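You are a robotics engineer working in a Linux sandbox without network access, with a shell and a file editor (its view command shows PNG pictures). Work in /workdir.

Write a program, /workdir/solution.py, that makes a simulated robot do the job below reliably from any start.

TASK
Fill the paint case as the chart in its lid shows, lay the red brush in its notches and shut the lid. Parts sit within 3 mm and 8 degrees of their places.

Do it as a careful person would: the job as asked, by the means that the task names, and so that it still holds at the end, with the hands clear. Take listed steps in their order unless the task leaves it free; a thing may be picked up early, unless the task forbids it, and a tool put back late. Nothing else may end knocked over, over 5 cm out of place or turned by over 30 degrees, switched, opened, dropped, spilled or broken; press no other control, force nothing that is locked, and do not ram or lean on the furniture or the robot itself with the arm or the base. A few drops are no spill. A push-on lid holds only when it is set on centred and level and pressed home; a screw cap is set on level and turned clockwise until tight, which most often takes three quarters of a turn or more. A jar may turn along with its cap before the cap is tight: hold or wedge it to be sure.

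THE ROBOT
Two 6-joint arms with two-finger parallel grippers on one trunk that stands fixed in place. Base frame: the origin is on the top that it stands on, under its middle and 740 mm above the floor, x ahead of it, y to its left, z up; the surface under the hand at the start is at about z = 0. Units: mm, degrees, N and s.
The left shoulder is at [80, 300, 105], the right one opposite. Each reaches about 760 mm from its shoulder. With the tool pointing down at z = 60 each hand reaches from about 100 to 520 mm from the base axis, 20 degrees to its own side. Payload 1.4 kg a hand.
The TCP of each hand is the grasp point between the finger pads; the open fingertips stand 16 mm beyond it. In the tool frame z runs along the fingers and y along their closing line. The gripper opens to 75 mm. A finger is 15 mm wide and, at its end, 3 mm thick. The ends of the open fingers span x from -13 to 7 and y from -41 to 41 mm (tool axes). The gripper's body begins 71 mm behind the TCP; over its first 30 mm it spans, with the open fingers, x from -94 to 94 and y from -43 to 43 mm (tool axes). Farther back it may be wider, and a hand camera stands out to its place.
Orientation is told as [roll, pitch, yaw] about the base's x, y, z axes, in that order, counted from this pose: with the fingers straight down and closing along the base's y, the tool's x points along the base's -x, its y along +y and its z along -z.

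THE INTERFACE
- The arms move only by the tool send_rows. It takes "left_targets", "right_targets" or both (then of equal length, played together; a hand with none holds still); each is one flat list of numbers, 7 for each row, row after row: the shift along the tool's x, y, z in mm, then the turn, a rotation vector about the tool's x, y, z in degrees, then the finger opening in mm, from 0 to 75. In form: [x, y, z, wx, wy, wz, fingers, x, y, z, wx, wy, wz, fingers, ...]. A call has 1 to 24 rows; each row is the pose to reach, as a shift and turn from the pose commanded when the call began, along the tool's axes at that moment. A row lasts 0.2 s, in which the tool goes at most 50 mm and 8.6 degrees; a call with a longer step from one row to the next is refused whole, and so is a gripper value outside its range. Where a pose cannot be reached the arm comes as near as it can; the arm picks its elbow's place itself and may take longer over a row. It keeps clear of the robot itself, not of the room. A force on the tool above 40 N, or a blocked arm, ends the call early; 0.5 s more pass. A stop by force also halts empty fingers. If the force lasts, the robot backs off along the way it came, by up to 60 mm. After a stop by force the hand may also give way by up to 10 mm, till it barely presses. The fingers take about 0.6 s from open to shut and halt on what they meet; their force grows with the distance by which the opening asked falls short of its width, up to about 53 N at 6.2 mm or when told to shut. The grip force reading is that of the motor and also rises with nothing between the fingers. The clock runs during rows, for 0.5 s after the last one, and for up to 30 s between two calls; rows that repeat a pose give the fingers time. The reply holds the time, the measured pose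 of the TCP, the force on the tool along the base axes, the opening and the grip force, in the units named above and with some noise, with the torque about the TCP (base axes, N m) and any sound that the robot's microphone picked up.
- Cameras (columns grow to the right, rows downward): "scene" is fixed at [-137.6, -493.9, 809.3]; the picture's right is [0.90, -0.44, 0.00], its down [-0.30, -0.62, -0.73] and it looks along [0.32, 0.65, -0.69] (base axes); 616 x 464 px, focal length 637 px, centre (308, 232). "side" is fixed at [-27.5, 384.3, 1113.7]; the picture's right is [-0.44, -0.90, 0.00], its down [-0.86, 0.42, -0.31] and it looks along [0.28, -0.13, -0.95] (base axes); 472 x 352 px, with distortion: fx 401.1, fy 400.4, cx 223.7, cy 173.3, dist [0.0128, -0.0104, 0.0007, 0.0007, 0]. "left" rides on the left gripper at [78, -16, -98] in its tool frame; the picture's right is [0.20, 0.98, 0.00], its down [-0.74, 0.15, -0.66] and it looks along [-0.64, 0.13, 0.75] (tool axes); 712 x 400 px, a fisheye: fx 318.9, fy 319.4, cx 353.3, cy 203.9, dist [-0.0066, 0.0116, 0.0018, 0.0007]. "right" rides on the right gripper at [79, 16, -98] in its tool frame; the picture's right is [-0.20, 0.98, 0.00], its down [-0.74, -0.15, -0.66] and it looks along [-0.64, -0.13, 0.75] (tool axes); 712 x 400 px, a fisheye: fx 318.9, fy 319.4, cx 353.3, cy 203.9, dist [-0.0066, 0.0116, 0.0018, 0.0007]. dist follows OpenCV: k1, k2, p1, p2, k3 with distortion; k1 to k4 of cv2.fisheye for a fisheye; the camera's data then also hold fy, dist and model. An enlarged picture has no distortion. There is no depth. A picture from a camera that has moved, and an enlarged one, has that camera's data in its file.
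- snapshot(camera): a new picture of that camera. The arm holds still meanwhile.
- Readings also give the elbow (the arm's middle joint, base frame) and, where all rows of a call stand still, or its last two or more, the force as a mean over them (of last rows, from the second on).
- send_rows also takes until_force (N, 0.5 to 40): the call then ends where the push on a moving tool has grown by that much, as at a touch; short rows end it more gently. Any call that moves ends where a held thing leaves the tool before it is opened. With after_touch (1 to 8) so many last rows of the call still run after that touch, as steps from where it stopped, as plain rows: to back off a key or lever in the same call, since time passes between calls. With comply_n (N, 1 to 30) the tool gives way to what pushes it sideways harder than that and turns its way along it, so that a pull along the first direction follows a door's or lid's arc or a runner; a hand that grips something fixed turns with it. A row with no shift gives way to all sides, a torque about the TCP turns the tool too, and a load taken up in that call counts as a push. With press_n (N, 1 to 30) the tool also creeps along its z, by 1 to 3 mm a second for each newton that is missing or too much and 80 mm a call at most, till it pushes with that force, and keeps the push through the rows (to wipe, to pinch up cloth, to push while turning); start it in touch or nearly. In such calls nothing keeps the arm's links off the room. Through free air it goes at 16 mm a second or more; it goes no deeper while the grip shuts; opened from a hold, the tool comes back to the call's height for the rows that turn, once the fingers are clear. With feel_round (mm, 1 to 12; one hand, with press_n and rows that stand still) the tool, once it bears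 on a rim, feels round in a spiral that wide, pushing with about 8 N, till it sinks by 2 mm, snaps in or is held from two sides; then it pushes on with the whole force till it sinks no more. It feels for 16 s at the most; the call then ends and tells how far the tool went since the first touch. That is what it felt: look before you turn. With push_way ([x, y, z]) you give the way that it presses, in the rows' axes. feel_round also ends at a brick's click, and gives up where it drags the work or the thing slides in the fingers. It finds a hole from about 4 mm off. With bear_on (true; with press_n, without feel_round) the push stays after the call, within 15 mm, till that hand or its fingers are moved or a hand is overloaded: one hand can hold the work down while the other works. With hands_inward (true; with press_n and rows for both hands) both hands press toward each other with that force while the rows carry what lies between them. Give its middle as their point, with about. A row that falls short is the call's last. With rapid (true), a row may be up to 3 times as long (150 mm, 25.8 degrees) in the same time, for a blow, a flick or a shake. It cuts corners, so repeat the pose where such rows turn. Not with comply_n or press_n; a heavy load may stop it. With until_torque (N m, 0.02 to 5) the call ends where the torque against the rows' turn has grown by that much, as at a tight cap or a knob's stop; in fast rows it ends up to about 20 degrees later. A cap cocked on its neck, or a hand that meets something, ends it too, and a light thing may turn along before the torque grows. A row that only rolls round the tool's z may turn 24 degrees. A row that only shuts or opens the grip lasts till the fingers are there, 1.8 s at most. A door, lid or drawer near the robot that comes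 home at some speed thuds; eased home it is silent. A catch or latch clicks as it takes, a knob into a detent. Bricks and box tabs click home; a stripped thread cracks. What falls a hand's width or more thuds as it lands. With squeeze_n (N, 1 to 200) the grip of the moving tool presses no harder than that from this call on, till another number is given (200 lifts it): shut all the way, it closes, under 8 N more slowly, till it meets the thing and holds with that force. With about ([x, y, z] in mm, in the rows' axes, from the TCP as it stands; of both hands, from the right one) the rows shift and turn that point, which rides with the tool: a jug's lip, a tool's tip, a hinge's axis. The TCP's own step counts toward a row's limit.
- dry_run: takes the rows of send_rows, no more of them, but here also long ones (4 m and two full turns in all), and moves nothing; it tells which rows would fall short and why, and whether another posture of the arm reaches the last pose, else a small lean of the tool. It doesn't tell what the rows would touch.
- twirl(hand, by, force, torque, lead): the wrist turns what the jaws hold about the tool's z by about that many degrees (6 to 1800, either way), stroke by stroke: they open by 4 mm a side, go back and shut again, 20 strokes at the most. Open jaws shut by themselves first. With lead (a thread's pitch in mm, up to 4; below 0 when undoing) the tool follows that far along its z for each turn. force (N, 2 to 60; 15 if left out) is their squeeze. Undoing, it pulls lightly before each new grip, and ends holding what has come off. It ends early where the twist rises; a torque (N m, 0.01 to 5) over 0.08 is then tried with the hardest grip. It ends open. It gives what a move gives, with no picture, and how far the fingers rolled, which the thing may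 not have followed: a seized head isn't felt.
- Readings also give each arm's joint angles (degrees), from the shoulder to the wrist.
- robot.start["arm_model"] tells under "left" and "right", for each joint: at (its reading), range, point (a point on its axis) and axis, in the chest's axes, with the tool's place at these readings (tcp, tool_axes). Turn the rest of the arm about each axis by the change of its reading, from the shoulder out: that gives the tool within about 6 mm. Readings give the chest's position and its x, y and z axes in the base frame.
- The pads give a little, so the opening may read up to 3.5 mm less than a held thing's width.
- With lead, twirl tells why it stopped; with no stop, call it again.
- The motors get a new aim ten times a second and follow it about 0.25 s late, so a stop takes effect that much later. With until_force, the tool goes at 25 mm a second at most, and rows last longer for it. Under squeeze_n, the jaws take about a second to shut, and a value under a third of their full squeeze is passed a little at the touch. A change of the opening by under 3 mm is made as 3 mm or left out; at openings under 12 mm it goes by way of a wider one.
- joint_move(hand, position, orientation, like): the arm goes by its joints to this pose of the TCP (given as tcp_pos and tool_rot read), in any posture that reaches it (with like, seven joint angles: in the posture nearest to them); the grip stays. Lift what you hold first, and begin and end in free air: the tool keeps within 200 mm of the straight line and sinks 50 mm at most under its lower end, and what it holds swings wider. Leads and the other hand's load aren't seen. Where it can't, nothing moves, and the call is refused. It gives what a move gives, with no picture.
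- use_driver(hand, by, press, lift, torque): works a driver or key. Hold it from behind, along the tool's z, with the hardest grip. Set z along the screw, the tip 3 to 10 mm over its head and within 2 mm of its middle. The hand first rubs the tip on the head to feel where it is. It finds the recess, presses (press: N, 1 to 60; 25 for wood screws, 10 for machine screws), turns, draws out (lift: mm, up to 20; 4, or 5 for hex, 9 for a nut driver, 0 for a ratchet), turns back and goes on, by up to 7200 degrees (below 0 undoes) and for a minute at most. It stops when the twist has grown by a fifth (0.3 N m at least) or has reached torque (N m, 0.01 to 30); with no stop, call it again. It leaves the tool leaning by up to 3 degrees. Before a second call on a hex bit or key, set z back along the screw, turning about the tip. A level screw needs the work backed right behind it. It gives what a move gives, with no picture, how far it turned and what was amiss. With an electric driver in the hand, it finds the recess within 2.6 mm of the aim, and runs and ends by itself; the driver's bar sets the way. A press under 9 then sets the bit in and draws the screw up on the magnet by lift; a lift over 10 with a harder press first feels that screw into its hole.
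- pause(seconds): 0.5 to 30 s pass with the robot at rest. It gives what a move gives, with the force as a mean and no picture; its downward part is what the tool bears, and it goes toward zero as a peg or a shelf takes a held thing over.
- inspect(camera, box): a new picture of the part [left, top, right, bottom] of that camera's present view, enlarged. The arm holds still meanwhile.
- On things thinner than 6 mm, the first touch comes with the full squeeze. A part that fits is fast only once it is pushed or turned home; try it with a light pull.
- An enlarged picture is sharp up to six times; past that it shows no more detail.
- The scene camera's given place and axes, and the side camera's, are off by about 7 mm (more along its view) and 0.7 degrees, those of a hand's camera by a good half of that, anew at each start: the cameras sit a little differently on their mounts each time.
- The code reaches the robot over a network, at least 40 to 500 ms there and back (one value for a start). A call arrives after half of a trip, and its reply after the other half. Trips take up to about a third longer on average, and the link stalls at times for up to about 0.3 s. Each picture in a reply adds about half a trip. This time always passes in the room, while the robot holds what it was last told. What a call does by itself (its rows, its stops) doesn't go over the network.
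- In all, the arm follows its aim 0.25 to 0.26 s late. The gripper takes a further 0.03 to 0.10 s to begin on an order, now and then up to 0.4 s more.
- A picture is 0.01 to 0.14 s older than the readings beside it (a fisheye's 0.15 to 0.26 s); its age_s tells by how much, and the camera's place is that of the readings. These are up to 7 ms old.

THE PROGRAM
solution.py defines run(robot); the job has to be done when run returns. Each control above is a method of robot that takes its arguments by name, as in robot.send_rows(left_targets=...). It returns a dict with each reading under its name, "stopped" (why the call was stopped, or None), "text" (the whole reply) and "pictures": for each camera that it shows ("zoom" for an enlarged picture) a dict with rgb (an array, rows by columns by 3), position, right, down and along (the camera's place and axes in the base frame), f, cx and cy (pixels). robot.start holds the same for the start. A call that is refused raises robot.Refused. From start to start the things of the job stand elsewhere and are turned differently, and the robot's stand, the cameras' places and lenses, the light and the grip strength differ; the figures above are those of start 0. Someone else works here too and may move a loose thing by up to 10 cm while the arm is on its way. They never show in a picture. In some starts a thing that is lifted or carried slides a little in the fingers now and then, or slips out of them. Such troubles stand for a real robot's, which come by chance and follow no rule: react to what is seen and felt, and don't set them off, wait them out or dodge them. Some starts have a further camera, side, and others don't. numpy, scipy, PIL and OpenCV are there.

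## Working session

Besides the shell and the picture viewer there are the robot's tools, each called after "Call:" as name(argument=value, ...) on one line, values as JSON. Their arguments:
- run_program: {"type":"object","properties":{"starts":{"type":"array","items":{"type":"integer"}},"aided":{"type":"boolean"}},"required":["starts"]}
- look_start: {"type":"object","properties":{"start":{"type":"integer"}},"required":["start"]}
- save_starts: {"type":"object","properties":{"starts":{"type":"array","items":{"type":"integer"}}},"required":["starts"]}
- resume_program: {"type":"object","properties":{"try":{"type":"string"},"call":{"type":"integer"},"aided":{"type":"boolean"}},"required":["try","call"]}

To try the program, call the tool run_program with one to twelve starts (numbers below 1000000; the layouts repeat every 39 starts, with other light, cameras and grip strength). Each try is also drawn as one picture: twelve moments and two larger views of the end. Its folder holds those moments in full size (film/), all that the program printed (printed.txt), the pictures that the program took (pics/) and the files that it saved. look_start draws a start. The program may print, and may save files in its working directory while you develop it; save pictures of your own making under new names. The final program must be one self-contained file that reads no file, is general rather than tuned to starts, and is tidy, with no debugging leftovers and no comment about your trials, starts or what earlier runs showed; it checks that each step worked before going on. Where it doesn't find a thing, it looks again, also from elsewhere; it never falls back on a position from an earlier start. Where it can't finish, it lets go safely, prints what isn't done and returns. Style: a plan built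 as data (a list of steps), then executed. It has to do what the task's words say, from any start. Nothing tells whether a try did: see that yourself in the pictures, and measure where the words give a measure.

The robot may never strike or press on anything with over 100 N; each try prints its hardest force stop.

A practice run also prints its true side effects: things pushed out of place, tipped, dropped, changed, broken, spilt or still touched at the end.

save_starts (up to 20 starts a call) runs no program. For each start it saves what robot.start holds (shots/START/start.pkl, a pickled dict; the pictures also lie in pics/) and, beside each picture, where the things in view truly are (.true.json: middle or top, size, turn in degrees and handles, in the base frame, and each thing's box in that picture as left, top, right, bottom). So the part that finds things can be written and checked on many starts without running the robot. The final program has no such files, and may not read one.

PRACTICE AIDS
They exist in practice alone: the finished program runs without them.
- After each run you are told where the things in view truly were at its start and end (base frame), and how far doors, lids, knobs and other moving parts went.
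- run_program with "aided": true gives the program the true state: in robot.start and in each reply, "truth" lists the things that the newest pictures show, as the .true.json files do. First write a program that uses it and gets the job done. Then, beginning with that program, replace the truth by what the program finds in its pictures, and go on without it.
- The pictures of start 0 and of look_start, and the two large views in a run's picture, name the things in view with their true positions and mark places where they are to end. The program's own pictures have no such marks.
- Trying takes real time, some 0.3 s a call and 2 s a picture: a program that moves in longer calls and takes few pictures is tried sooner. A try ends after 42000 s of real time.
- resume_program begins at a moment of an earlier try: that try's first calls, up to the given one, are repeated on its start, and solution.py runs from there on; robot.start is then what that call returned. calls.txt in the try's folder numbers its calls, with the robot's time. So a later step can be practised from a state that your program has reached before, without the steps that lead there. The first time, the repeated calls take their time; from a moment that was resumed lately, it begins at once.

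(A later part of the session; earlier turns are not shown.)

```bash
def take_lid(rig, fork, angle):
    """Put the fingers round the open lid's edge and ease it forward to the angle."""
    arm, scene = fork.arm, rig.scene
    rig.park(rig.arms[other(arm.side)])
    case = scene.case
    rig.travel(arm, fork.before(case, 45), OPEN, wary=True)
    rig.glance(arm)
    if shifted(case, scene.case):
        raise Moved("the case")
    arm.move([fork.before(scene.case, 35), fork.before(scene.case, 0)], OPEN, pace=0.7)
    turn_lid(rig, fork, angle)


def turn_lid(rig, fork, angle):
    arm, scene = fork.arm, rig.scene
    _, tools, openings = fork.sweep(scene.case, scene.lid, angle, 2.0)
    arm.at_lid, scene.lid = tools[-1], max(angle, 0)
    arm.move(tools, openings, pace=0.8)


def leave_lid_open(rig, fork):
    turn_lid(rig, fork, LID_OPEN)
    fork.arm.move([fork.before(rig.scene.case, 0), fork.before(rig.scene.case, 45)], OPEN)
    fork.arm.at_lid = None
    rig.glance(fork.arm)


def imagine_held_lid(rig, fork, angle, question):
    """The answer to a question about the scene, if the lid were held at the angle."""
    fork.arm.at_lid, rig.scene.lid = fork.at(rig.scene.case, angle)[0], angle
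    try:
        return question()
    finally:
        fork.arm.at_lid, rig.scene.lid = None, LID_OPEN


def best_hold(rig, part):
    """The fork and lid's angle that leave the other hand the best grip on a part behind the lid, or None."""
    def best_grip():
        return max((rated[0][0] for _, _, rated in ways_to_pick(rig, part) if rated), default=-np.inf)

    holds = []
    for side, angle in itertools.product(SIDE, (55.0, 30.0)):
        forks = ways_to_fork(rig, angle, [side])
        for fork in {(f.x, f.slant > 0, f.slant < 0): f for f in forks[::-1]}.values():
            rating = imagine_held_lid(rig, fork, angle, best_grip) + 0.03 * angle - 3 * forks.index(fork) / len(forks)
            holds += [(rating, fork, angle)] * (rating > -np.inf)
    return max(holds, key=lambda hold: hold[0])[1:] if holds else None
E
cat > src/70_survey.py <<'E'


# ---------------------------------------------------------------------------
# The steps of the job
# ---------------------------------------------------------------------------

def raise_hands(rig):
    """Note what the first pictures show, and lift both hands above the height of any open lid."""
    for picture in rig.fixed.values():
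        rig.scene.take_in(rig.hide_robot(picture))
    for arm in rig.arms.values():
        rig.scene.take_in(rig.hide_robot(arm.adopt(rig.robot.start["pictures"][arm.side]), arm), arm)
    for arm in rig.arms.values():
        space = Space(arm.side, [], OPEN)
        bearing, radius, _, heading = space.coordinates(arm.aim)[:4]
        arm.move(space.tools([(bearing, radius, 205, heading, -20, 0), (bearing, 220, 205, 0, -25, 0)]), OPEN, pace=3)
    rig.scan_fixed()


def find_the_case(rig):
    for _ in range(5):
        if rig.scene.case is None:
            rig.view(*rig.scene.hiding_places())


def read_the_chart(rig):
    scene = rig.scene
    for _ in range(4):
        unread = [k for k, readings in enumerate(scene.swatches) if not readings]
        if unread:
            lid = lid_frame(scene.case, LID_OPEN)
            tray = apply(scene.case, grid(np.linspace(-100, 100, 4), (-40, 40), (TRAY_Z + 1,)))
            places = np.vstack([apply(lid, SWATCHES[unread] * (1, 1, 0) + (0, 0, LID_INNER - 1)), tray])
            normals = np.vstack([np.tile(-lid[:3, 2], (len(unread), 1)), np.tile((0, 0, 1), (len(tray), 1))])
            rig.view(places, np.r_[np.full(len(unread), 8 / len(unread)), np.ones(len(tray))], normals)


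def search(rig, found, views=10):
    for _ in range(views):
        if found() or not rig.view(*rig.scene.hiding_places()):
            break


def find_the_parts(rig):
    search(rig, rig.scene.complete)


def trapped_pans(rig):
    """The pans near the lid that no hand can get at."""
    return [pan for pan in rig.scene.assignment().values() if pan.pose is not None and near_lid(rig.scene, pan.pose)
            and not any(rated and rated[0][0] > 0 for _, _, rated in ways_to_pick(rig, pan))]


def clear_behind_lid(rig):
    """One hand holds the lid forward while the other looks behind it and fetches out what lies there."""
    scene = rig.scene
    behind = apply(scene.case, grid(np.linspace(-110, 110, 8), (112, 135, 160), (8,)))
    trapped = trapped_pans(rig)
    if not trapped and len(scene.assignment()) + len(scene.filled) == len(WELLS):
        return
    spot = behind[np.argmax(scene.table.at(scene.table.unseen, behind) - 0.002 * norm(behind - behind.mean(0)))]
    hold = best_hold(rig, trapped[0] if trapped else Pan(flat(*spot[:2], yaw_of(scene.case)), 0.0))
    if hold is None:
        raise Setback("the lid cannot be held aside")
    fork, angle = hold
    take_lid(rig, fork, angle)
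    try:
        rig.glance(fork.arm)
        if not trapped:
            rig.view(behind, np.ones(len(behind)))
        for pan in [pan for pan in scene.pans if pan in trapped or under_lid(scene.case, pan.pose)]:
            moves_aside = ways_to_set_aside(rig, pan) if pan in scene.pans else []
            if moves_aside:
                pick(rig, pan, moves_aside[0])
                set_down(rig, moves_aside[0].arm, moves_aside[0].goal)
    finally:
        helper = rig.arms[other(fork.arm.side)]
        steady(rig, helper)
        rig.park(helper)
        leave_lid_open(rig, fork)


def under_lid(case, pose):
    x, y, _ = apply(inv(case), pose[:3, 3])
    return abs(x) < CASE_HALF[0] + 10 and 0 < y - HINGE[1] < 110


def fetch(rig, wanted, goals):
    """Get the part that wanted() names into a hand that can bring it to a goal (in the case's frame)."""
    scene = rig.scene
    for arm in rig.arms.values():
        if arm.load and arm.load.part is wanted():
            return arm
        if arm.load:
            put_aside(rig, arm)
    if wanted() is None:
        rig.look_again(lambda: wanted() is not None)
    for _ in range(3):
        part = wanted()
        if part is None:
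            clear_behind_lid(rig)
            continue
        direct = ways_to_move(rig, part, scene.case @ goals)
        if direct and direct[0].rating > 0:
            pick(rig, part, direct[0], lambda: wanted() is part)
            return direct[0].arm
        move = way_by_table(rig, part, scene.case @ goals)
        if move:
            pick(rig, part, move)
            set_down(rig, move.arm, move.goal)
        elif direct:
            pick(rig, part, direct[0], lambda: wanted() is part)
            return direct[0].arm
        elif part in trapped_pans(rig):
            clear_behind_lid(rig)
        else:
            round_it = part.pose[:3, 3] + grid(np.linspace(-120, 120, 7), np.linspace(-120, 120, 7), (0,))
            rig.view(round_it, 0.1 + scene.table.at(scene.table.unseen, round_it))
    raise Setback("it is not found, or no hand can take it")


def put_aside(rig, arm):
    """Stand what a hand holds on a free spot."""
    load = arm.load
    load.part.pose = arm.tool @ load.held
    spots = free_spots(rig, load.part, 25)
    load.part.pose = None
    goals = (spots[:, None] @ frame(rot(2, np.arange(0, 360, 45)))).reshape(-1, 4, 4)
    ratings = rate_stops(rig.space(arm, arm.width + GAPE, loaded=False), shift(z=1) @ goals @ inv(load.held))
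    if not len(goals) or ratings.max() == -np.inf:
        raise Setback(f"there is no free spot for the {load.part.NAME}")
    set_down(rig, arm, goals[ratings.argmax()])


def fill_well(rig, well):
    arm = fetch(rig, lambda: rig.scene.assignment().get(well), well_goals(well))
    try:
        seat_pan(rig, arm, well)
    except Awkward:
        put_aside(rig, arm)
        raise


def lay_the_brush(rig):
    arm = fetch(rig, lambda: rig.scene.brush, BRUSH_GOALS)
    try:
        lay_in_notches(rig, arm)
    except Awkward:
        put_aside(rig, arm)
        raise


def shut_the_lid(rig):
    scene = rig.scene
    if scene.lid == LID_OPEN:
        forks = ways_to_fork(rig, -4.0)
        if not forks:
            raise Setback("no hand can turn the lid")
        arm = forks[0].arm
        take_lid(rig, forks[0], -4.0)
        arm.at_lid = None
        arm.move(raised(rig, arm, arm.aim, OPEN, (50.0, 30.0)), pace=1.5)
    top = apply(scene.case, loop(*CASE_HALF, HINGE[2] + LID_OUTER + 1, 30))
    rig.view(top, np.ones(len(top)))


def withdraw(rig):
    for arm in rig.arms.values():
        if arm.load:
            put_aside(rig, arm)
        rig.park(arm)


def steady(rig, arm):
    """After a setback: note whether the hand still holds its part, lift it clear and look round."""
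    if arm.load and arm.width < arm.load.width - 4:
        rig.scene.lose(arm.load.part, arm.tool @ arm.load.held)
        arm.load = None
    if arm.tool[2, 3] < 60:
        arm.move(raised(rig, arm, arm.tool, arm.width, (70 - arm.tool[2, 3], 25.0, 12.0)),
                 None if arm.load else max(arm.opening, arm.width + 4))
        rig.glance(arm)


# ---------------------------------------------------------------------------
# The plan
# ---------------------------------------------------------------------------

@dataclass
class Step:
    """do(rig) is tried till done(scene) holds; a step without done is through once it ends without a setback."""
    name: str
    do: object
    done: object = None
    tries: int = 3
    vital: bool = False


PLAN = [
    Step("raise the hands", raise_hands, vital=True),
    Step("find the case", find_the_case, lambda scene: scene.case is not None, vital=True),
    Step("read the chart", read_the_chart, lambda scene: all(scene.swatches), vital=True),
    Step("find the pans and the brush", find_the_parts),
    Step("fetch out pans from behind the lid", clear_behind_lid),
    *(Step(f"fill well {k % 6 + 1} of the {('back', 'front')[k // 6]} row", partial(fill_well, well=k),
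           lambda scene, k=k: k in scene.filled, tries=7, vital=True) for k in range(len(WELLS))),
    Step("lay the brush in its notches", lay_the_brush, lambda scene: scene.brush_laid, tries=7, vital=True),
    Step("shut the lid", shut_the_lid, lambda scene: scene.seen_shut, tries=5, vital=True),
]


def attempt(rig, step):
    """Whether the step got done."""
    for _ in range(step.tries):
        if step.done and step.done(rig.scene):
            return True
        try:
            step.do(rig)
            if not step.done:
                return True
        except (Setback, rig.robot.Refused) as setback:
            print(f"{step.name}: {setback}")
            for arm in rig.arms.values():
                with suppress(Setback, rig.robot.Refused):
                    steady(rig, arm)
    return bool(step.done and step.done(rig.scene))


def run(robot):
    rig = Rig(robot)
    for k, step in enumerate(PLAN):
        if not attempt(rig, step) and step.vital:
            print("Not done: " + "; ".join(later.name for later in PLAN[k:] if later.vital))
            break
    else:
        print("The case is filled, the brush laid in and the lid shut.")
    attempt(rig, Step("draw the hands back", withdraw))
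E
python - <<'E'
p='/workdir/src/10_geometry.py';s=open(p).read()
s=s.replace('import itertools\n','import itertools\nfrom contextlib import suppress\n')
s=s.replace('''def lid_frame(''','''BRUSH_GOALS = shift(0, NOTCH_Y, LAID_Z)[None]


def well_goals(well):
    """A pan may sit in its well either way round."""
    return np.array([flat(*WELLS[well], yaw, FLOOR_Z) for yaw in (0, 180)])


def lid_frame(''').replace('15.0\n\n\nBRUSH_GOALS','15.0\nBRUSH_GOALS')
open(p,'w').write(s)
p='/workdir/src/60_job.py';s=open(p).read()
s=s.replace('''def shifted(''','''class Awkward(Setback):
    """A part is held in a way that does not serve, and has to be put down and taken anew."""


def shifted(''')
s=s.replace('if not arm.load and not arm.at_lid)','if not arm.load and arm.at_lid is None)')
s+='''
    def look_again(self, found):
        """Search afresh for something that is not where it was."""
        self.scene.table.unseen = np.maximum(self.scene.table.unseen, 0.15)
        self.scan_fixed()
        for _ in range(8):
            if found() or not self.view(*self.scene.hiding_places()):
                break
'''
open(p,'w').write(s)
p='/workdir/src/47_find.py';s=open(p).read()
s=s.replace('''def fit_brush(''','''def find_lodged_pan(picture, case, seat):
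    """The frame, in the case's, of a pan in or on the rim of a well, or None."""
    def edges(guess, painted):
        def above_tray(eye):
            rows = pan_edges(eye, painted)
            return rows[apply(guess, rows[:, :3])[:, 2] > TRAY_Z + 3]
        return above_tray

    leans = [(0, 0, 0, 0, 0, 0), (0, 0, 5, 0, 0, 0)] + [v for s in (1, -1) for v in (
        (0, 0, 2.5, 8 * s, 0, 0), (0, 0, 2.5, 0, 12 * s, 0))]
    for painted in (True, False):
        fits = [fit_edges(picture, case @ guess, edges(guess, painted), reaches(picture, case @ guess, 1.5),
                          (2, 2, 2, 3, 3, 3)) for guess in seat @ from_vector(leans)]
        best = max(fits, key=lambda fit: fit.share + 0.08 * (fit is fits[0]))
        if best.share > 0.6 and best.found > 15:
            return inv(case) @ best.pose
    return None


def sits(pan, seat):
    off = inv(seat) @ pan
    return norm(off[:2, 3]) < 2.5 and off[2, 3] < 1.9 and tilt_of(off) < 4.5


def fit_brush(''')
s=s.replace('ON_TABLE = (9','NEAR_STAGES = [moves(15, 3, 4, 2), moves(2, 1, 1, 1)]\nFINE_STAGES = [moves(4, 4, 3, 3), moves(3, 1, 2, 1)]\nON_TABLE = (9')
open(p,'w').write(s)
p='/workdir/src/55_scene.py';s=open(p).read()
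s=s.replace('''            guesses, stages = level_frames(places, range(0, 360, 6)), [moves(4, 4, 3, 3), moves(3, 1, 2, 1)]
            fit = find_case(picture, guesses, stages, self.filled, self.lid) if len(places) else None
''','''            guesses = level_frames(places, range(0, 360, 6))
            fit = find_case(picture, guesses, FINE_STAGES, self.filled, self.lid) if len(places) else None
        elif self.lid == 0:
            fit = find_shut_case(picture, self.case)
            self.seen_shut |= fit is not None
            return fit
''')
s=s.replace('[moves(15, 3, 4, 2), moves(2, 1, 1, 1)], self.filled','NEAR_STAGES, self.filled')
s=s.replace('''[moves(4, 4, 3, 3), moves(3, 1, 2, 1)],
                        self.filled, self.lid)''','FINE_STAGES, self.filled, self.lid)')
s=s.replace('''            self.case, self.case_doubt = level(fit.pose), doubt
''','''            self.place_case(fit.pose, doubt)
''')
s=s.replace('''    def refind_case(''','''    def place_case(self, pose, doubt):
        """Parts that lie in the case go along with it."""
        case = level(pose)
        for part in self.pans + [self.brush] if self.case is not None else []:
            if part and part.pose is not None and (np.abs(apply(inv(self.case), part.pose[:3, 3])[:2]) < CASE_HALF).all():
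                part.pose = case @ inv(self.case) @ part.pose
        self.case, self.case_doubt = case, doubt

    def lose(self, part, pose):
        """Forget a part that has fallen at this pose, so that it is looked for."""
        self.pans = [pan for pan in self.pans if pan is not part]
        self.brush = None if part is self.brush else self.brush
        self.table.unseen[norm(Table.CELLS[..., :2] - pose[:2, 3]) < 90] = 1.0

    def refind_case(''')
s=s.replace('''self.lid = None, np.inf, LID_OPEN
''','''self.lid, self.seen_shut = None, np.inf, LID_OPEN, False
''')
open(p,'w').write(s)
E
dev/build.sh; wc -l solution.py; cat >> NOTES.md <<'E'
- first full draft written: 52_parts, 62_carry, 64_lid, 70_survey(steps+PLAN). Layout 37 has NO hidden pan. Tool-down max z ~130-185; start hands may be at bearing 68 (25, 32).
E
```

```text
2327 solution.py
```

```bash
cd /workdir; ls; wc -l src/*.py dev/*.py
```

```text
dev
pics
runs
shots
solution.py
src
start0
view
   320 src/10_geometry.py
   129 src/20_space.py
   277 src/30_picture.py
   121 src/40_models.py
    66 src/45_table.py
   168 src/47_find.py
   170 src/50_arm.py
    93 src/52_parts.py
   170 src/55_scene.py
   144 src/60_job.py
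   315 src/62_carry.py
   117 src/64_lid.py
   237 src/70_survey.py
    16 dev/an_servo.py
    46 dev/base.py
    26 dev/cal_case.py
    25 dev/cal_case2.py
    27 dev/cal_finger.py
    26 dev/cal_finger2.py
     7 dev/cal_lid.py
    30 dev/cal_lid2.py
    21 dev/cal_lid3.py
    13 dev/cal_pan.py
    41 dev/cal_pan2.py
    48 dev/casefit0.py
    30 dev/exp_common.py
    42 dev/exp_data.py
    78 dev/exp_ins.py
    19 dev/exp_lid.py
    45 dev/exp_pick.py
    26 dev/exp_servo.py
    10 dev/exp_survey.py
     7 dev/exp_world.py
    49 dev/feas.py
    27 dev/gridview.py
    48 dev/harness.py
    24 dev/kin0.py
    25 dev/lib.py
     8 dev/logmont.py
    13 dev/mont.py
    28 dev/plot_layouts.py
    20 dev/summ.py
     9 dev/t_col.py
    17 dev/t_find.py
    25 dev/topdown.py
  3203 total
```

```bash
cd /workdir; cat src/00* src/10_geometry.py src/20_space.py 2>/dev/null
```

```text
import itertools
from contextlib import suppress
from dataclasses import dataclass, field
from functools import cached_property, partial

import cv2
import numpy as np
from scipy import ndimage
from scipy.optimize import least_squares, linear_sum_assignment
from scipy.spatial.transform import Rotation

# ---------------------------------------------------------------------------
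# Frames
# ---------------------------------------------------------------------------

TOOL_DOWN = np.diag([-1.0, 1.0, -1.0])


def rot(axis, degrees):
    """Rotation matrices about a base axis (0, 1, 2); degrees may be an array."""
    a = np.radians(np.asarray(degrees, float))
    i, j = (axis + 1) % 3, (axis + 2) % 3
    m = np.zeros(a.shape + (3, 3))
    m[..., axis, axis] = 1
    m[..., i, i] = m[..., j, j] = np.cos(a)
    m[..., j, i] = np.sin(a)
    m[..., i, j] = -np.sin(a)
    return m


def frame(r=np.eye(3), p=(0, 0, 0)):
    r, p = np.asarray(r, float), np.asarray(p, float)
    t = np.zeros(np.broadcast_shapes(r.shape[:-2], p.shape[:-1]) + (4, 4))
    t[..., :3, :3], t[..., :3, 3], t[..., 3, 3] = r, p, 1
    return t


def shift(x=0.0, y=0.0, z=0.0):
    return frame(p=(x, y, z))


def flat(x, y, yaw, z=0.0):
    return frame(rot(2, yaw), (x, y, z))


def inv(t):
    r = np.swapaxes(t[..., :3, :3], -1, -2)
    return frame(r, -(r @ t[..., :3, 3:])[..., 0])


def apply(t, points):
    return np.asarray(points, float) @ np.swapaxes(t[..., :3, :3], -1, -2) + (
        t[:3, 3] if t.ndim == 2 else t[..., None, :3, 3])


def to_vector(t):
    """Shift (mm) and rotation vector (degrees) of a frame."""
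    return np.concatenate([t[..., :3, 3], Rotation.from_matrix(t[..., :3, :3]).as_rotvec(degrees=True)], -1)


def from_vector(v):
    v = np.asarray(v, float)
    return frame(Rotation.from_rotvec(v[..., 3:], degrees=True).as_matrix(), v[..., :3])


def between(a, b, fractions):
    return a @ from_vector(np.outer(fractions, to_vector(inv(a) @ b)))


def yaw_of(t):
    return np.degrees(np.arctan2(t[..., 1, 0], t[..., 0, 0]))


def tilt_of(t):
    return np.degrees(np.arccos(np.clip(t[..., 2, 2], -1, 1)))


def level(t, z=0.0):
    return flat(t[0, 3], t[1, 3], yaw_of(t), z)


def wrap(degrees, period=360.0):
    return (degrees + period / 2) % period - period / 2


def norm(v):
    return np.linalg.norm(v, axis=-1)


def unit(v):
    return v / np.maximum(norm(v), 1e-9)[..., None]


def line(a, b, step):
    a, b = np.asarray(a, float), np.asarray(b, float)
    return np.linspace(a, b, max(2, int(np.ceil(norm(b - a) / step)) + 1))


def loop(half_x, half_y, z, step):
    """Points round a rectangle."""
    corners = np.array([(-half_x, -half_y, z), (half_x, -half_y, z), (half_x, half_y, z), (-half_x, half_y, z)])
    sides = [line(a, b, step) for a, b in zip(corners, np.roll(corners, -1, 0))]
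    return np.vstack([(side[1:] + side[:-1]) / 2 for side in sides])


def grid(*axes):
    return np.stack(np.meshgrid(*axes, indexing="ij"), -1).reshape(-1, len(axes)).astype(float)


# ---------------------------------------------------------------------------
# The things of the job (mm). The case's x runs along its hinge, its y toward it.
# ---------------------------------------------------------------------------

PAN = np.array([24.0, 36.0, 15.0])
CASE_HALF = (122.0, 80.0)
TRAY_Z, FLOOR_Z = 9.0, 4.0
TRAY = (115.0, -40.0, 73.0)
WELL_HALF = (12.5, 18.5)
PAINT_HALF, PAINT_Z, PAN_ROUND = (10.66, 16.66), (14.05, 14.5), 0.9
WELLS = [(35.0 * (column - 2.5), y) for y in (42.0, -14.0) for column in range(6)]
NOTCH_X, NOTCH_Y, NOTCH_TOP = 40.0, -57.0, 18.0
HINGE = (0.0, 82.0, 12.0)
LID_LENGTH, LID_INNER, LID_OUTER, LID_OPEN = 162.0, -2.0, 18.0, 112.0
SWATCHES = np.array([(35.0 * (column - 2.5), y, 14.0) for y in (-104.0, -49.0) for column in range(6)])
BRUSH_HALF, BRUSH_RADIUS, FERRULE_X, REST_Z, LAID_Z = 78.0, 4.5, 32.0, 18.0, 15.0
BRUSH_GOALS = shift(0, NOTCH_Y, LAID_Z)[None]


def well_goals(well):
    """A pan may sit in its well either way round."""
    return np.array([flat(*WELLS[well], yaw, FLOOR_Z) for yaw in (0, 180)])


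def lid_frame(case, angle):
    """Origin on the hinge; shut, the lid lies along -y and above z = 0."""
    return case @ frame(rot(0, -angle), HINGE)


# ---------------------------------------------------------------------------
# The arms
# ---------------------------------------------------------------------------

SIDE = {"left": 1.0, "right": -1.0}
UPPER_ARM, FOREARM, WRIST_LINK = 264.0, (245.0, 60.0), 74.0
WRIST_IN_TOOL = np.array([-44.0, 0.0, -166.3])
FLANGE = np.array([[0.0, 0.0, 1.0], [0.0, 1.0, 0.0], [-1.0, 0.0, 0.0]])
JOINT_LOW = np.array([-140.0, -80.0, 14.0, -88.0, -88.0, -118.0])
JOINT_HIGH = np.array([140.0, 118.0, 175.0, 88.0, 88.0, 118.0])
TIP_Z, TIP_FRONT, TIP_BACK = 16.0, 6.5, -4.5


def arm_base(side):
    return np.array([60.0, 300.0 * SIDE[side], 105.0])


def joints_of(side, tool):
    """Joint angles (swing, shoulder, elbow, wrist pitch, wrist yaw, roll) for tool frames."""
    r = tool[..., :3, :3]
    w = tool[..., :3, 3] + r @ WRIST_IN_TOOL - arm_base(side)
    swing = np.degrees(np.arctan2(w[..., 1], w[..., 0]))
    m = rot(2, -swing) @ r @ FLANGE.T
    yaw = np.degrees(np.arcsin(np.clip(m[..., 1, 0], -1, 1)))
    pitch = np.degrees(np.arctan2(-m[..., 2, 0], m[..., 0, 0]))
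    m = rot(2, -yaw) @ rot(1, -pitch) @ m
    roll = np.degrees(np.arctan2(m[..., 2, 1], m[..., 1, 1]))
    out = np.hypot(w[..., 0], w[..., 1]) - 20 - WRIST_LINK * np.cos(np.radians(pitch))
    up = w[..., 2] + WRIST_LINK * np.sin(np.radians(pitch))
    span = np.hypot(out, up)
    cosine = (UPPER_ARM ** 2 + span ** 2 - np.hypot(*FOREARM) ** 2) / (2 * UPPER_ARM * span)
    shoulder = np.arctan2(out, up) - np.arccos(np.clip(cosine, -1, 1))
    fore = np.degrees(np.arctan2(UPPER_ARM * np.cos(shoulder) - up, out - UPPER_ARM * np.sin(shoulder))
                      + np.arctan2(FOREARM[1], FOREARM[0]))
    shoulder = np.degrees(shoulder)
    elbow = fore - shoulder + 90 - 300 * np.maximum(cosine - 1, 0)
    return np.stack([swing, shoulder, elbow, pitch - fore, yaw, roll], -1)


def links_of(side, q):
    """Frames of the upper arm, the forearm, the wrist and the tool."""
    upper = frame(rot(2, q[..., 0]), arm_base(side)) @ frame(rot(1, q[..., 1]), (20, 0, 0))
    fore = upper @ frame(rot(1, q[..., 2] - 90), (0, 0, UPPER_ARM))
    wrist = fore @ frame(rot(1, q[..., 3]), (FOREARM[0], 0, FOREARM[1]))
    tool = wrist @ frame(rot(2, q[..., 4]) @ rot(0, q[..., 5]) @ FLANGE, (WRIST_LINK, 0, 0))
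    return upper, fore, wrist, tool @ shift(*-WRIST_IN_TOOL)


def joint_room(q):
    return np.minimum(q - JOINT_LOW, JOINT_HIGH - q).min(-1)


def balls(points, radius):
    points = np.asarray(points, float).reshape(-1, 3)
    return np.column_stack([points, np.full(len(points), float(radius))])


LINK_BALLS = (
    balls(line((0, 0, 90), (0, 0, UPPER_ARM), 45), 44),
    np.vstack([balls((0, 0, 40), 50), balls(line((50, 0, 60), (200, 0, 60), 40), 38),
               balls((FOREARM[0], 0, FOREARM[1]), 50)]),
    np.vstack([balls([(45, 0, 0), (74, 0, 0)], 40), balls([(72, 0, 50), (72, 0, 78)], 43)]),
)
# A finger's sections: z, its front and back x, and its thickness there.
FINGER = np.array([(15.5, 6.8, -5, 2.2), (6, 7, -12.5, 4), (-4, 7, -20.5, 6), (-15, 7.5, -30, 8.5), (-27, 11, -50, 14),
                   (-37, 13, -72, 18), (-45, 14, -96, 22), (-58, 15, -96, 26), (-70, 15, -96, 26)], float)
FINGER_POINTS = np.vstack([line((front, y, z), (back, y, z), 6 if z > 0 else 22)
                           for z, front, back, thick in FINGER for y in ((0, thick) if z > -20 else (thick,))])


def hand_balls(side, opening):
    fingers = [(FINGER_POINTS + (0, opening / 2, 0)) * (1, s, 1) for s in (1, -1)]
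    camera = np.array([86.0, -17.0 * SIDE[side], -106.0])
    return np.vstack([
        balls(fingers, 0),
        balls(grid((-82, -44, -6), (-32, 0, 32), (-68,)), 15),
        balls((-84, 0, -88), 20),
        balls(line((-44, 0, -85), (-44, 0, -160), 25), 32),
        balls(line((0, camera[1] / 3, -108), camera, 18), 9),
        balls(camera, 21),
    ])


def arm_balls(side, q, opening, load=None):
    """Centres and radii of balls that enclose the arm; load is more balls in the tool frame."""
    hand = hand_balls(side, opening)
    parts = LINK_BALLS + (hand if load is None else np.vstack([hand, load]),)
    centres = [apply(t, part[:, :3]) for t, part in zip(links_of(side, q), parts)]
    return np.concatenate(centres, -2), np.concatenate([part[:, 3] for part in parts])


# ---------------------------------------------------------------------------
# Obstacles
# ---------------------------------------------------------------------------

@dataclass
class Box:
    pose: np.ndarray
    half: np.ndarray
    pad: float = 0.0

    @property
    def top(self):
        return self.pose[2, 3] + np.abs(self.pose[2, :3]) @ self.half + self.pad

    def distance(self, points):
        d = np.abs(apply(inv(self.pose), points)) - self.half
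        return norm(np.maximum(d, 0)) + np.minimum(d.max(-1), 0) - self.pad

    def blocks(self, points, eye):
        """Whether the box stands between the points and the eye."""
        start, end = apply(inv(self.pose), points), apply(inv(self.pose), eye)
        way = np.where(np.abs(end - start) < 1e-9, 1e-9, end - start)
        reach = (self.half + self.pad) * np.sign(way)
        enters, leaves = ((-reach - start) / way).max(-1), ((reach - start) / way).min(-1)
        return (enters < leaves) & (leaves > 0) & (enters < 1)

    def corners(self):
        return apply(self.pose, grid(*[(-1, 1)] * 3) * (self.half + self.pad))


@dataclass
class Rod:
    a: np.ndarray
    b: np.ndarray
    radius: float

    @property
    def top(self):
        return max(self.a[2], self.b[2]) + self.radius

    def distance(self, points):
        axis = np.subtract(self.b, self.a)
        along = np.clip((points - self.a) @ axis / (axis @ axis), 0, 1)
        return norm(points - self.a - along[..., None] * axis) - self.radius


def block(pose, low, high, pad=0.0):
    low, high = np.array(low, float), np.array(high, float)
    return Box(pose @ shift(*(low + high) / 2), (high - low) / 2, pad)


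def in_sight(points, eye, boxes):
    seen = np.ones(np.shape(points)[:-1], bool)
    for box in boxes:
        seen = seen & ~box.blocks(points, eye)
    return seen


def pan_block(pose, pad=0.0):
    return block(pose, PAN * (-0.5, -0.5, 0), PAN * (0.5, 0.5, 1), pad)


def case_blocks(case):
    (x, y), (side, front, back) = CASE_HALF, TRAY
    return [block(case, (-x, front, 0), (x, y, TRAY_Z)), block(case, (-x, -y, 0), (x, front, FLOOR_Z)),
            block(case, (-x, -y, 0), (x, -back, TRAY_Z)),
            block(case, (-x, -y, 0), (-side, y, TRAY_Z)), block(case, (side, -y, 0), (x, y, TRAY_Z))]


def notch_blocks(case):
    return [block(case, (x - 4, -73, 0), (x + 4, -40, NOTCH_TOP)) for x in (-NOTCH_X, NOTCH_X)]


def lid_blocks(case, angle):
    lid = lid_frame(case, angle)
    return [block(lid, (-CASE_HALF[0], -LID_LENGTH, LID_INNER), (CASE_HALF[0], 0, LID_OUTER)),
            block(lid, (-19, -LID_LENGTH - 13, 8), (19, -LID_LENGTH, LID_OUTER + 1))]


def brush_block(pose, pad=0.0):
    return Box(pose, np.array([BRUSH_HALF, BRUSH_RADIUS, BRUSH_RADIUS]), pad)


def rest_blocks(rest):
    return [block(rest, (-45, -20, 0), (45, 20, 5))] + [block(rest, (x - 5, -20, 0), (x + 5, 20, 20)) for x in (-40, 40)]


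POSTS = [Rod((0, 0, -20), (0, 0, 8), 52), Rod((0, 0, 30), (0, 0, 70), 38), Rod((0, 0, 90), (-190, 0, 635), 20),
         Rod((60, 300, 0), (70, 300, 105), 46), Rod((60, -300, 0), (70, -300, 105), 46)]
FOOT_PLATES = [block(flat(60, y, 0), (-40, -102, 0), (40, 102, 6)) for y in (-300, 300)]
TRUNK = POSTS + FOOT_PLATES


class Space:
    """The room that one arm has among a set of obstacles, and ways through it."""

    LOW = 45.0
    TRAVEL_GAP = 12.0
    WEIGHTS = np.array([6.0, 1.0, 1.0, 2.0, 3.0, 3.0])

    def __init__(self, side, obstacles, opening, load=None, other=None):
        self.side, self.opening, self.load, self.other = side, opening, load, other
        self.low = [o for o in obstacles if o.top < self.LOW]
        self.tall = [o for o in obstacles if o.top >= self.LOW]

    def gaps(self, tools):
        """Clearance (mm, 30 at most) for each tool frame; -99 where the joints don't reach."""
        tools = np.asarray(tools).reshape(-1, 4, 4)
        q = joints_of(self.side, tools)
        reached = joint_room(q) > 1.5
        result = np.full(len(tools), -99.0)
        if not reached.any():
            return result
        centres, radii = arm_balls(self.side, q[reached], self.opening, self.load)
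        lever = norm(centres - apply(tools[reached], [(0, 0, TIP_Z)]))
        radii = radii + 0.045 * np.clip(lever - 20, 0, 300)
        gap = np.minimum(centres[..., 2] - radii, 30.0)
        low = centres[..., 2] - radii < self.LOW + 30
        gap[low] = np.minimum(gap[low], self._distance(self.low, centres[low]) - radii[low])
        gap = np.minimum(gap, self._distance(self.tall, centres) - radii)
        outer = len(LINK_BALLS[0]) + len(LINK_BALLS[1]) - 1
        gap[:, outer:] = np.minimum(gap[:, outer:], self._distance(TRUNK, centres[:, outer:]) - radii[:, outer:])
        own = Rod(arm_base(self.side), arm_base(self.side) + (0, 0, 60), 50)
        gap[:, outer:] = np.minimum(gap[:, outer:], own.distance(centres[:, outer:]) - radii[:, outer:])
        if self.other is not None:
            near, sizes = self.other
            squared = (centres ** 2).sum(-1)[..., None] + (near ** 2).sum(-1) - 2 * centres @ near.T
            gap = np.minimum(gap, (np.sqrt(np.maximum(squared, 0)) - sizes).min(-1) - radii)
        result[reached] = gap.min(-1)
        return result

    @staticmethod
    def _distance(obstacles, points):
        d = np.full(points.shape[:-1], 999.0)
        for o in obstacles:
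            d = np.minimum(d, o.distance(points))
        return d

    def coordinates(self, tool):
        """Bearing, radius and height about the arm's base; heading off the bearing, pitch and lean."""
        x, y = tool[:2, 3] - arm_base(self.side)[:2]
        bearing = np.degrees(np.arctan2(y, x))
        lean, pitch, yaw = Rotation.from_matrix(tool[:3, :3] @ TOOL_DOWN).as_euler("xyz", degrees=True)
        return np.array([bearing, np.hypot(x, y), tool[2, 3], wrap(yaw - bearing), pitch, lean])

    def tools(self, c):
        c = np.asarray(c, float)
        bearing = np.radians(c[..., 0])
        x, y = arm_base(self.side)[:2]
        place = np.stack([x + c[..., 1] * np.cos(bearing), y + c[..., 1] * np.sin(bearing), c[..., 2]], -1)
        return frame(rot(2, c[..., 0] + c[..., 3]) @ rot(1, c[..., 4]) @ rot(0, c[..., 5]) @ TOOL_DOWN, place)

    def length(self, a, b):
        return norm((b - a) * self.WEIGHTS)

    def steps(self, a, b, step=10.0):
        return np.linspace(a, b, int(self.length(a, b) / step) + 2)

    def way(self, start, goal, rng):
        """Tool frames of a clear way from start to goal, or None. A loaded hand keeps its tilt and stays low."""
        ends = np.array([self.coordinates(start), self.coordinates(goal)])
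        end_gaps = np.minimum(self.gaps(np.array([start, goal])), self.TRAVEL_GAP) - 1.0
        if end_gaps[1] < -8:
            return None

        def free(c):
            need = np.minimum(self.TRAVEL_GAP, (end_gaps + 0.06 * self.length(c[:, None], ends)).min(-1))
            if end_gaps[0] < -50:
                need = np.where(self.length(c, ends[0]) < 30, -100, np.maximum(need, 0))
            return self.gaps(self.tools(c)) >= need

        def clear(a, b):
            return free(self.steps(a, b)).all()

        corners = [ends[0], ends[1]] if clear(*ends) else self._search(ends, free, rng)
        if corners is None:
            return None
        for _ in range(30 if len(corners) > 2 else 0):
            dense = np.vstack([self.steps(a, b, 30)[:-1] for a, b in zip(corners, corners[1:])] + [corners[-1]])
            owner = np.concatenate([[k] * (len(self.steps(a, b, 30)) - 1)
                                    for k, (a, b) in enumerate(zip(corners, corners[1:]))] + [[len(corners) - 1]])
            i, j = sorted(rng.integers(len(dense), size=2))
            if owner[j] > owner[i] and clear(dense[i], dense[j]):
                corners = corners[:owner[i] + 1] + [dense[i], dense[j]] + corners[owner[j] + 1:]
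        return self.tools(np.vstack([self.steps(a, b, 15)[1:] for a, b in zip(corners, corners[1:])]))

    def _search(self, ends, free, rng):
        """Grow a tree from either end until the two meet."""
        trees = [[(ends[0], None)], [(ends[1], None)]]

        def grow(tree, target):
            k = int(np.argmin(self.length(np.array([c for c, _ in tree]), target)))
            steps = self.steps(tree[k][0], target)
            ok = free(steps)
            n = len(ok) if ok.all() else int(np.argmin(ok))
            for c in [*steps[6:n - 1:8], *(steps[n - 1:n] if n > 1 else [])]:
                tree.append((c, k))
                k = len(tree) - 1
            return k, ok.all()

        def branch(tree, k):
            return [] if k is None else branch(tree, tree[k][1]) + [tree[k][0]]

        low, high = ends.min(0), ends.max(0)
        for attempt in range(400):
            width = min(1.0, 0.25 + attempt / 80)
            loose = width if self.load is None else max(0.0, width - 0.6)
            below = np.array([25, 60 + 200 * width, 0, 60 * width, 45 * loose, 30 * loose])
            above = np.array([25, 120 * width, 30 + 200 * (width if self.load is None else width ** 2),
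                              60 * width, 15 * loose, 30 * loose])
            targets = rng.uniform(np.maximum(low - below, (-150, 110, 0, -125, -70, -70)), high + above, (12, 6))
            targets = targets[free(targets)]
            if len(targets):
                first = attempt % 2
                i, _ = grow(trees[first], targets[0])
                j, met = grow(trees[1 - first], trees[first][i][0])
                if met:
                    corners = branch(trees[first], i) + branch(trees[1 - first], j)[::-1]
                    return corners[::-1] if first else corners
        return None
```

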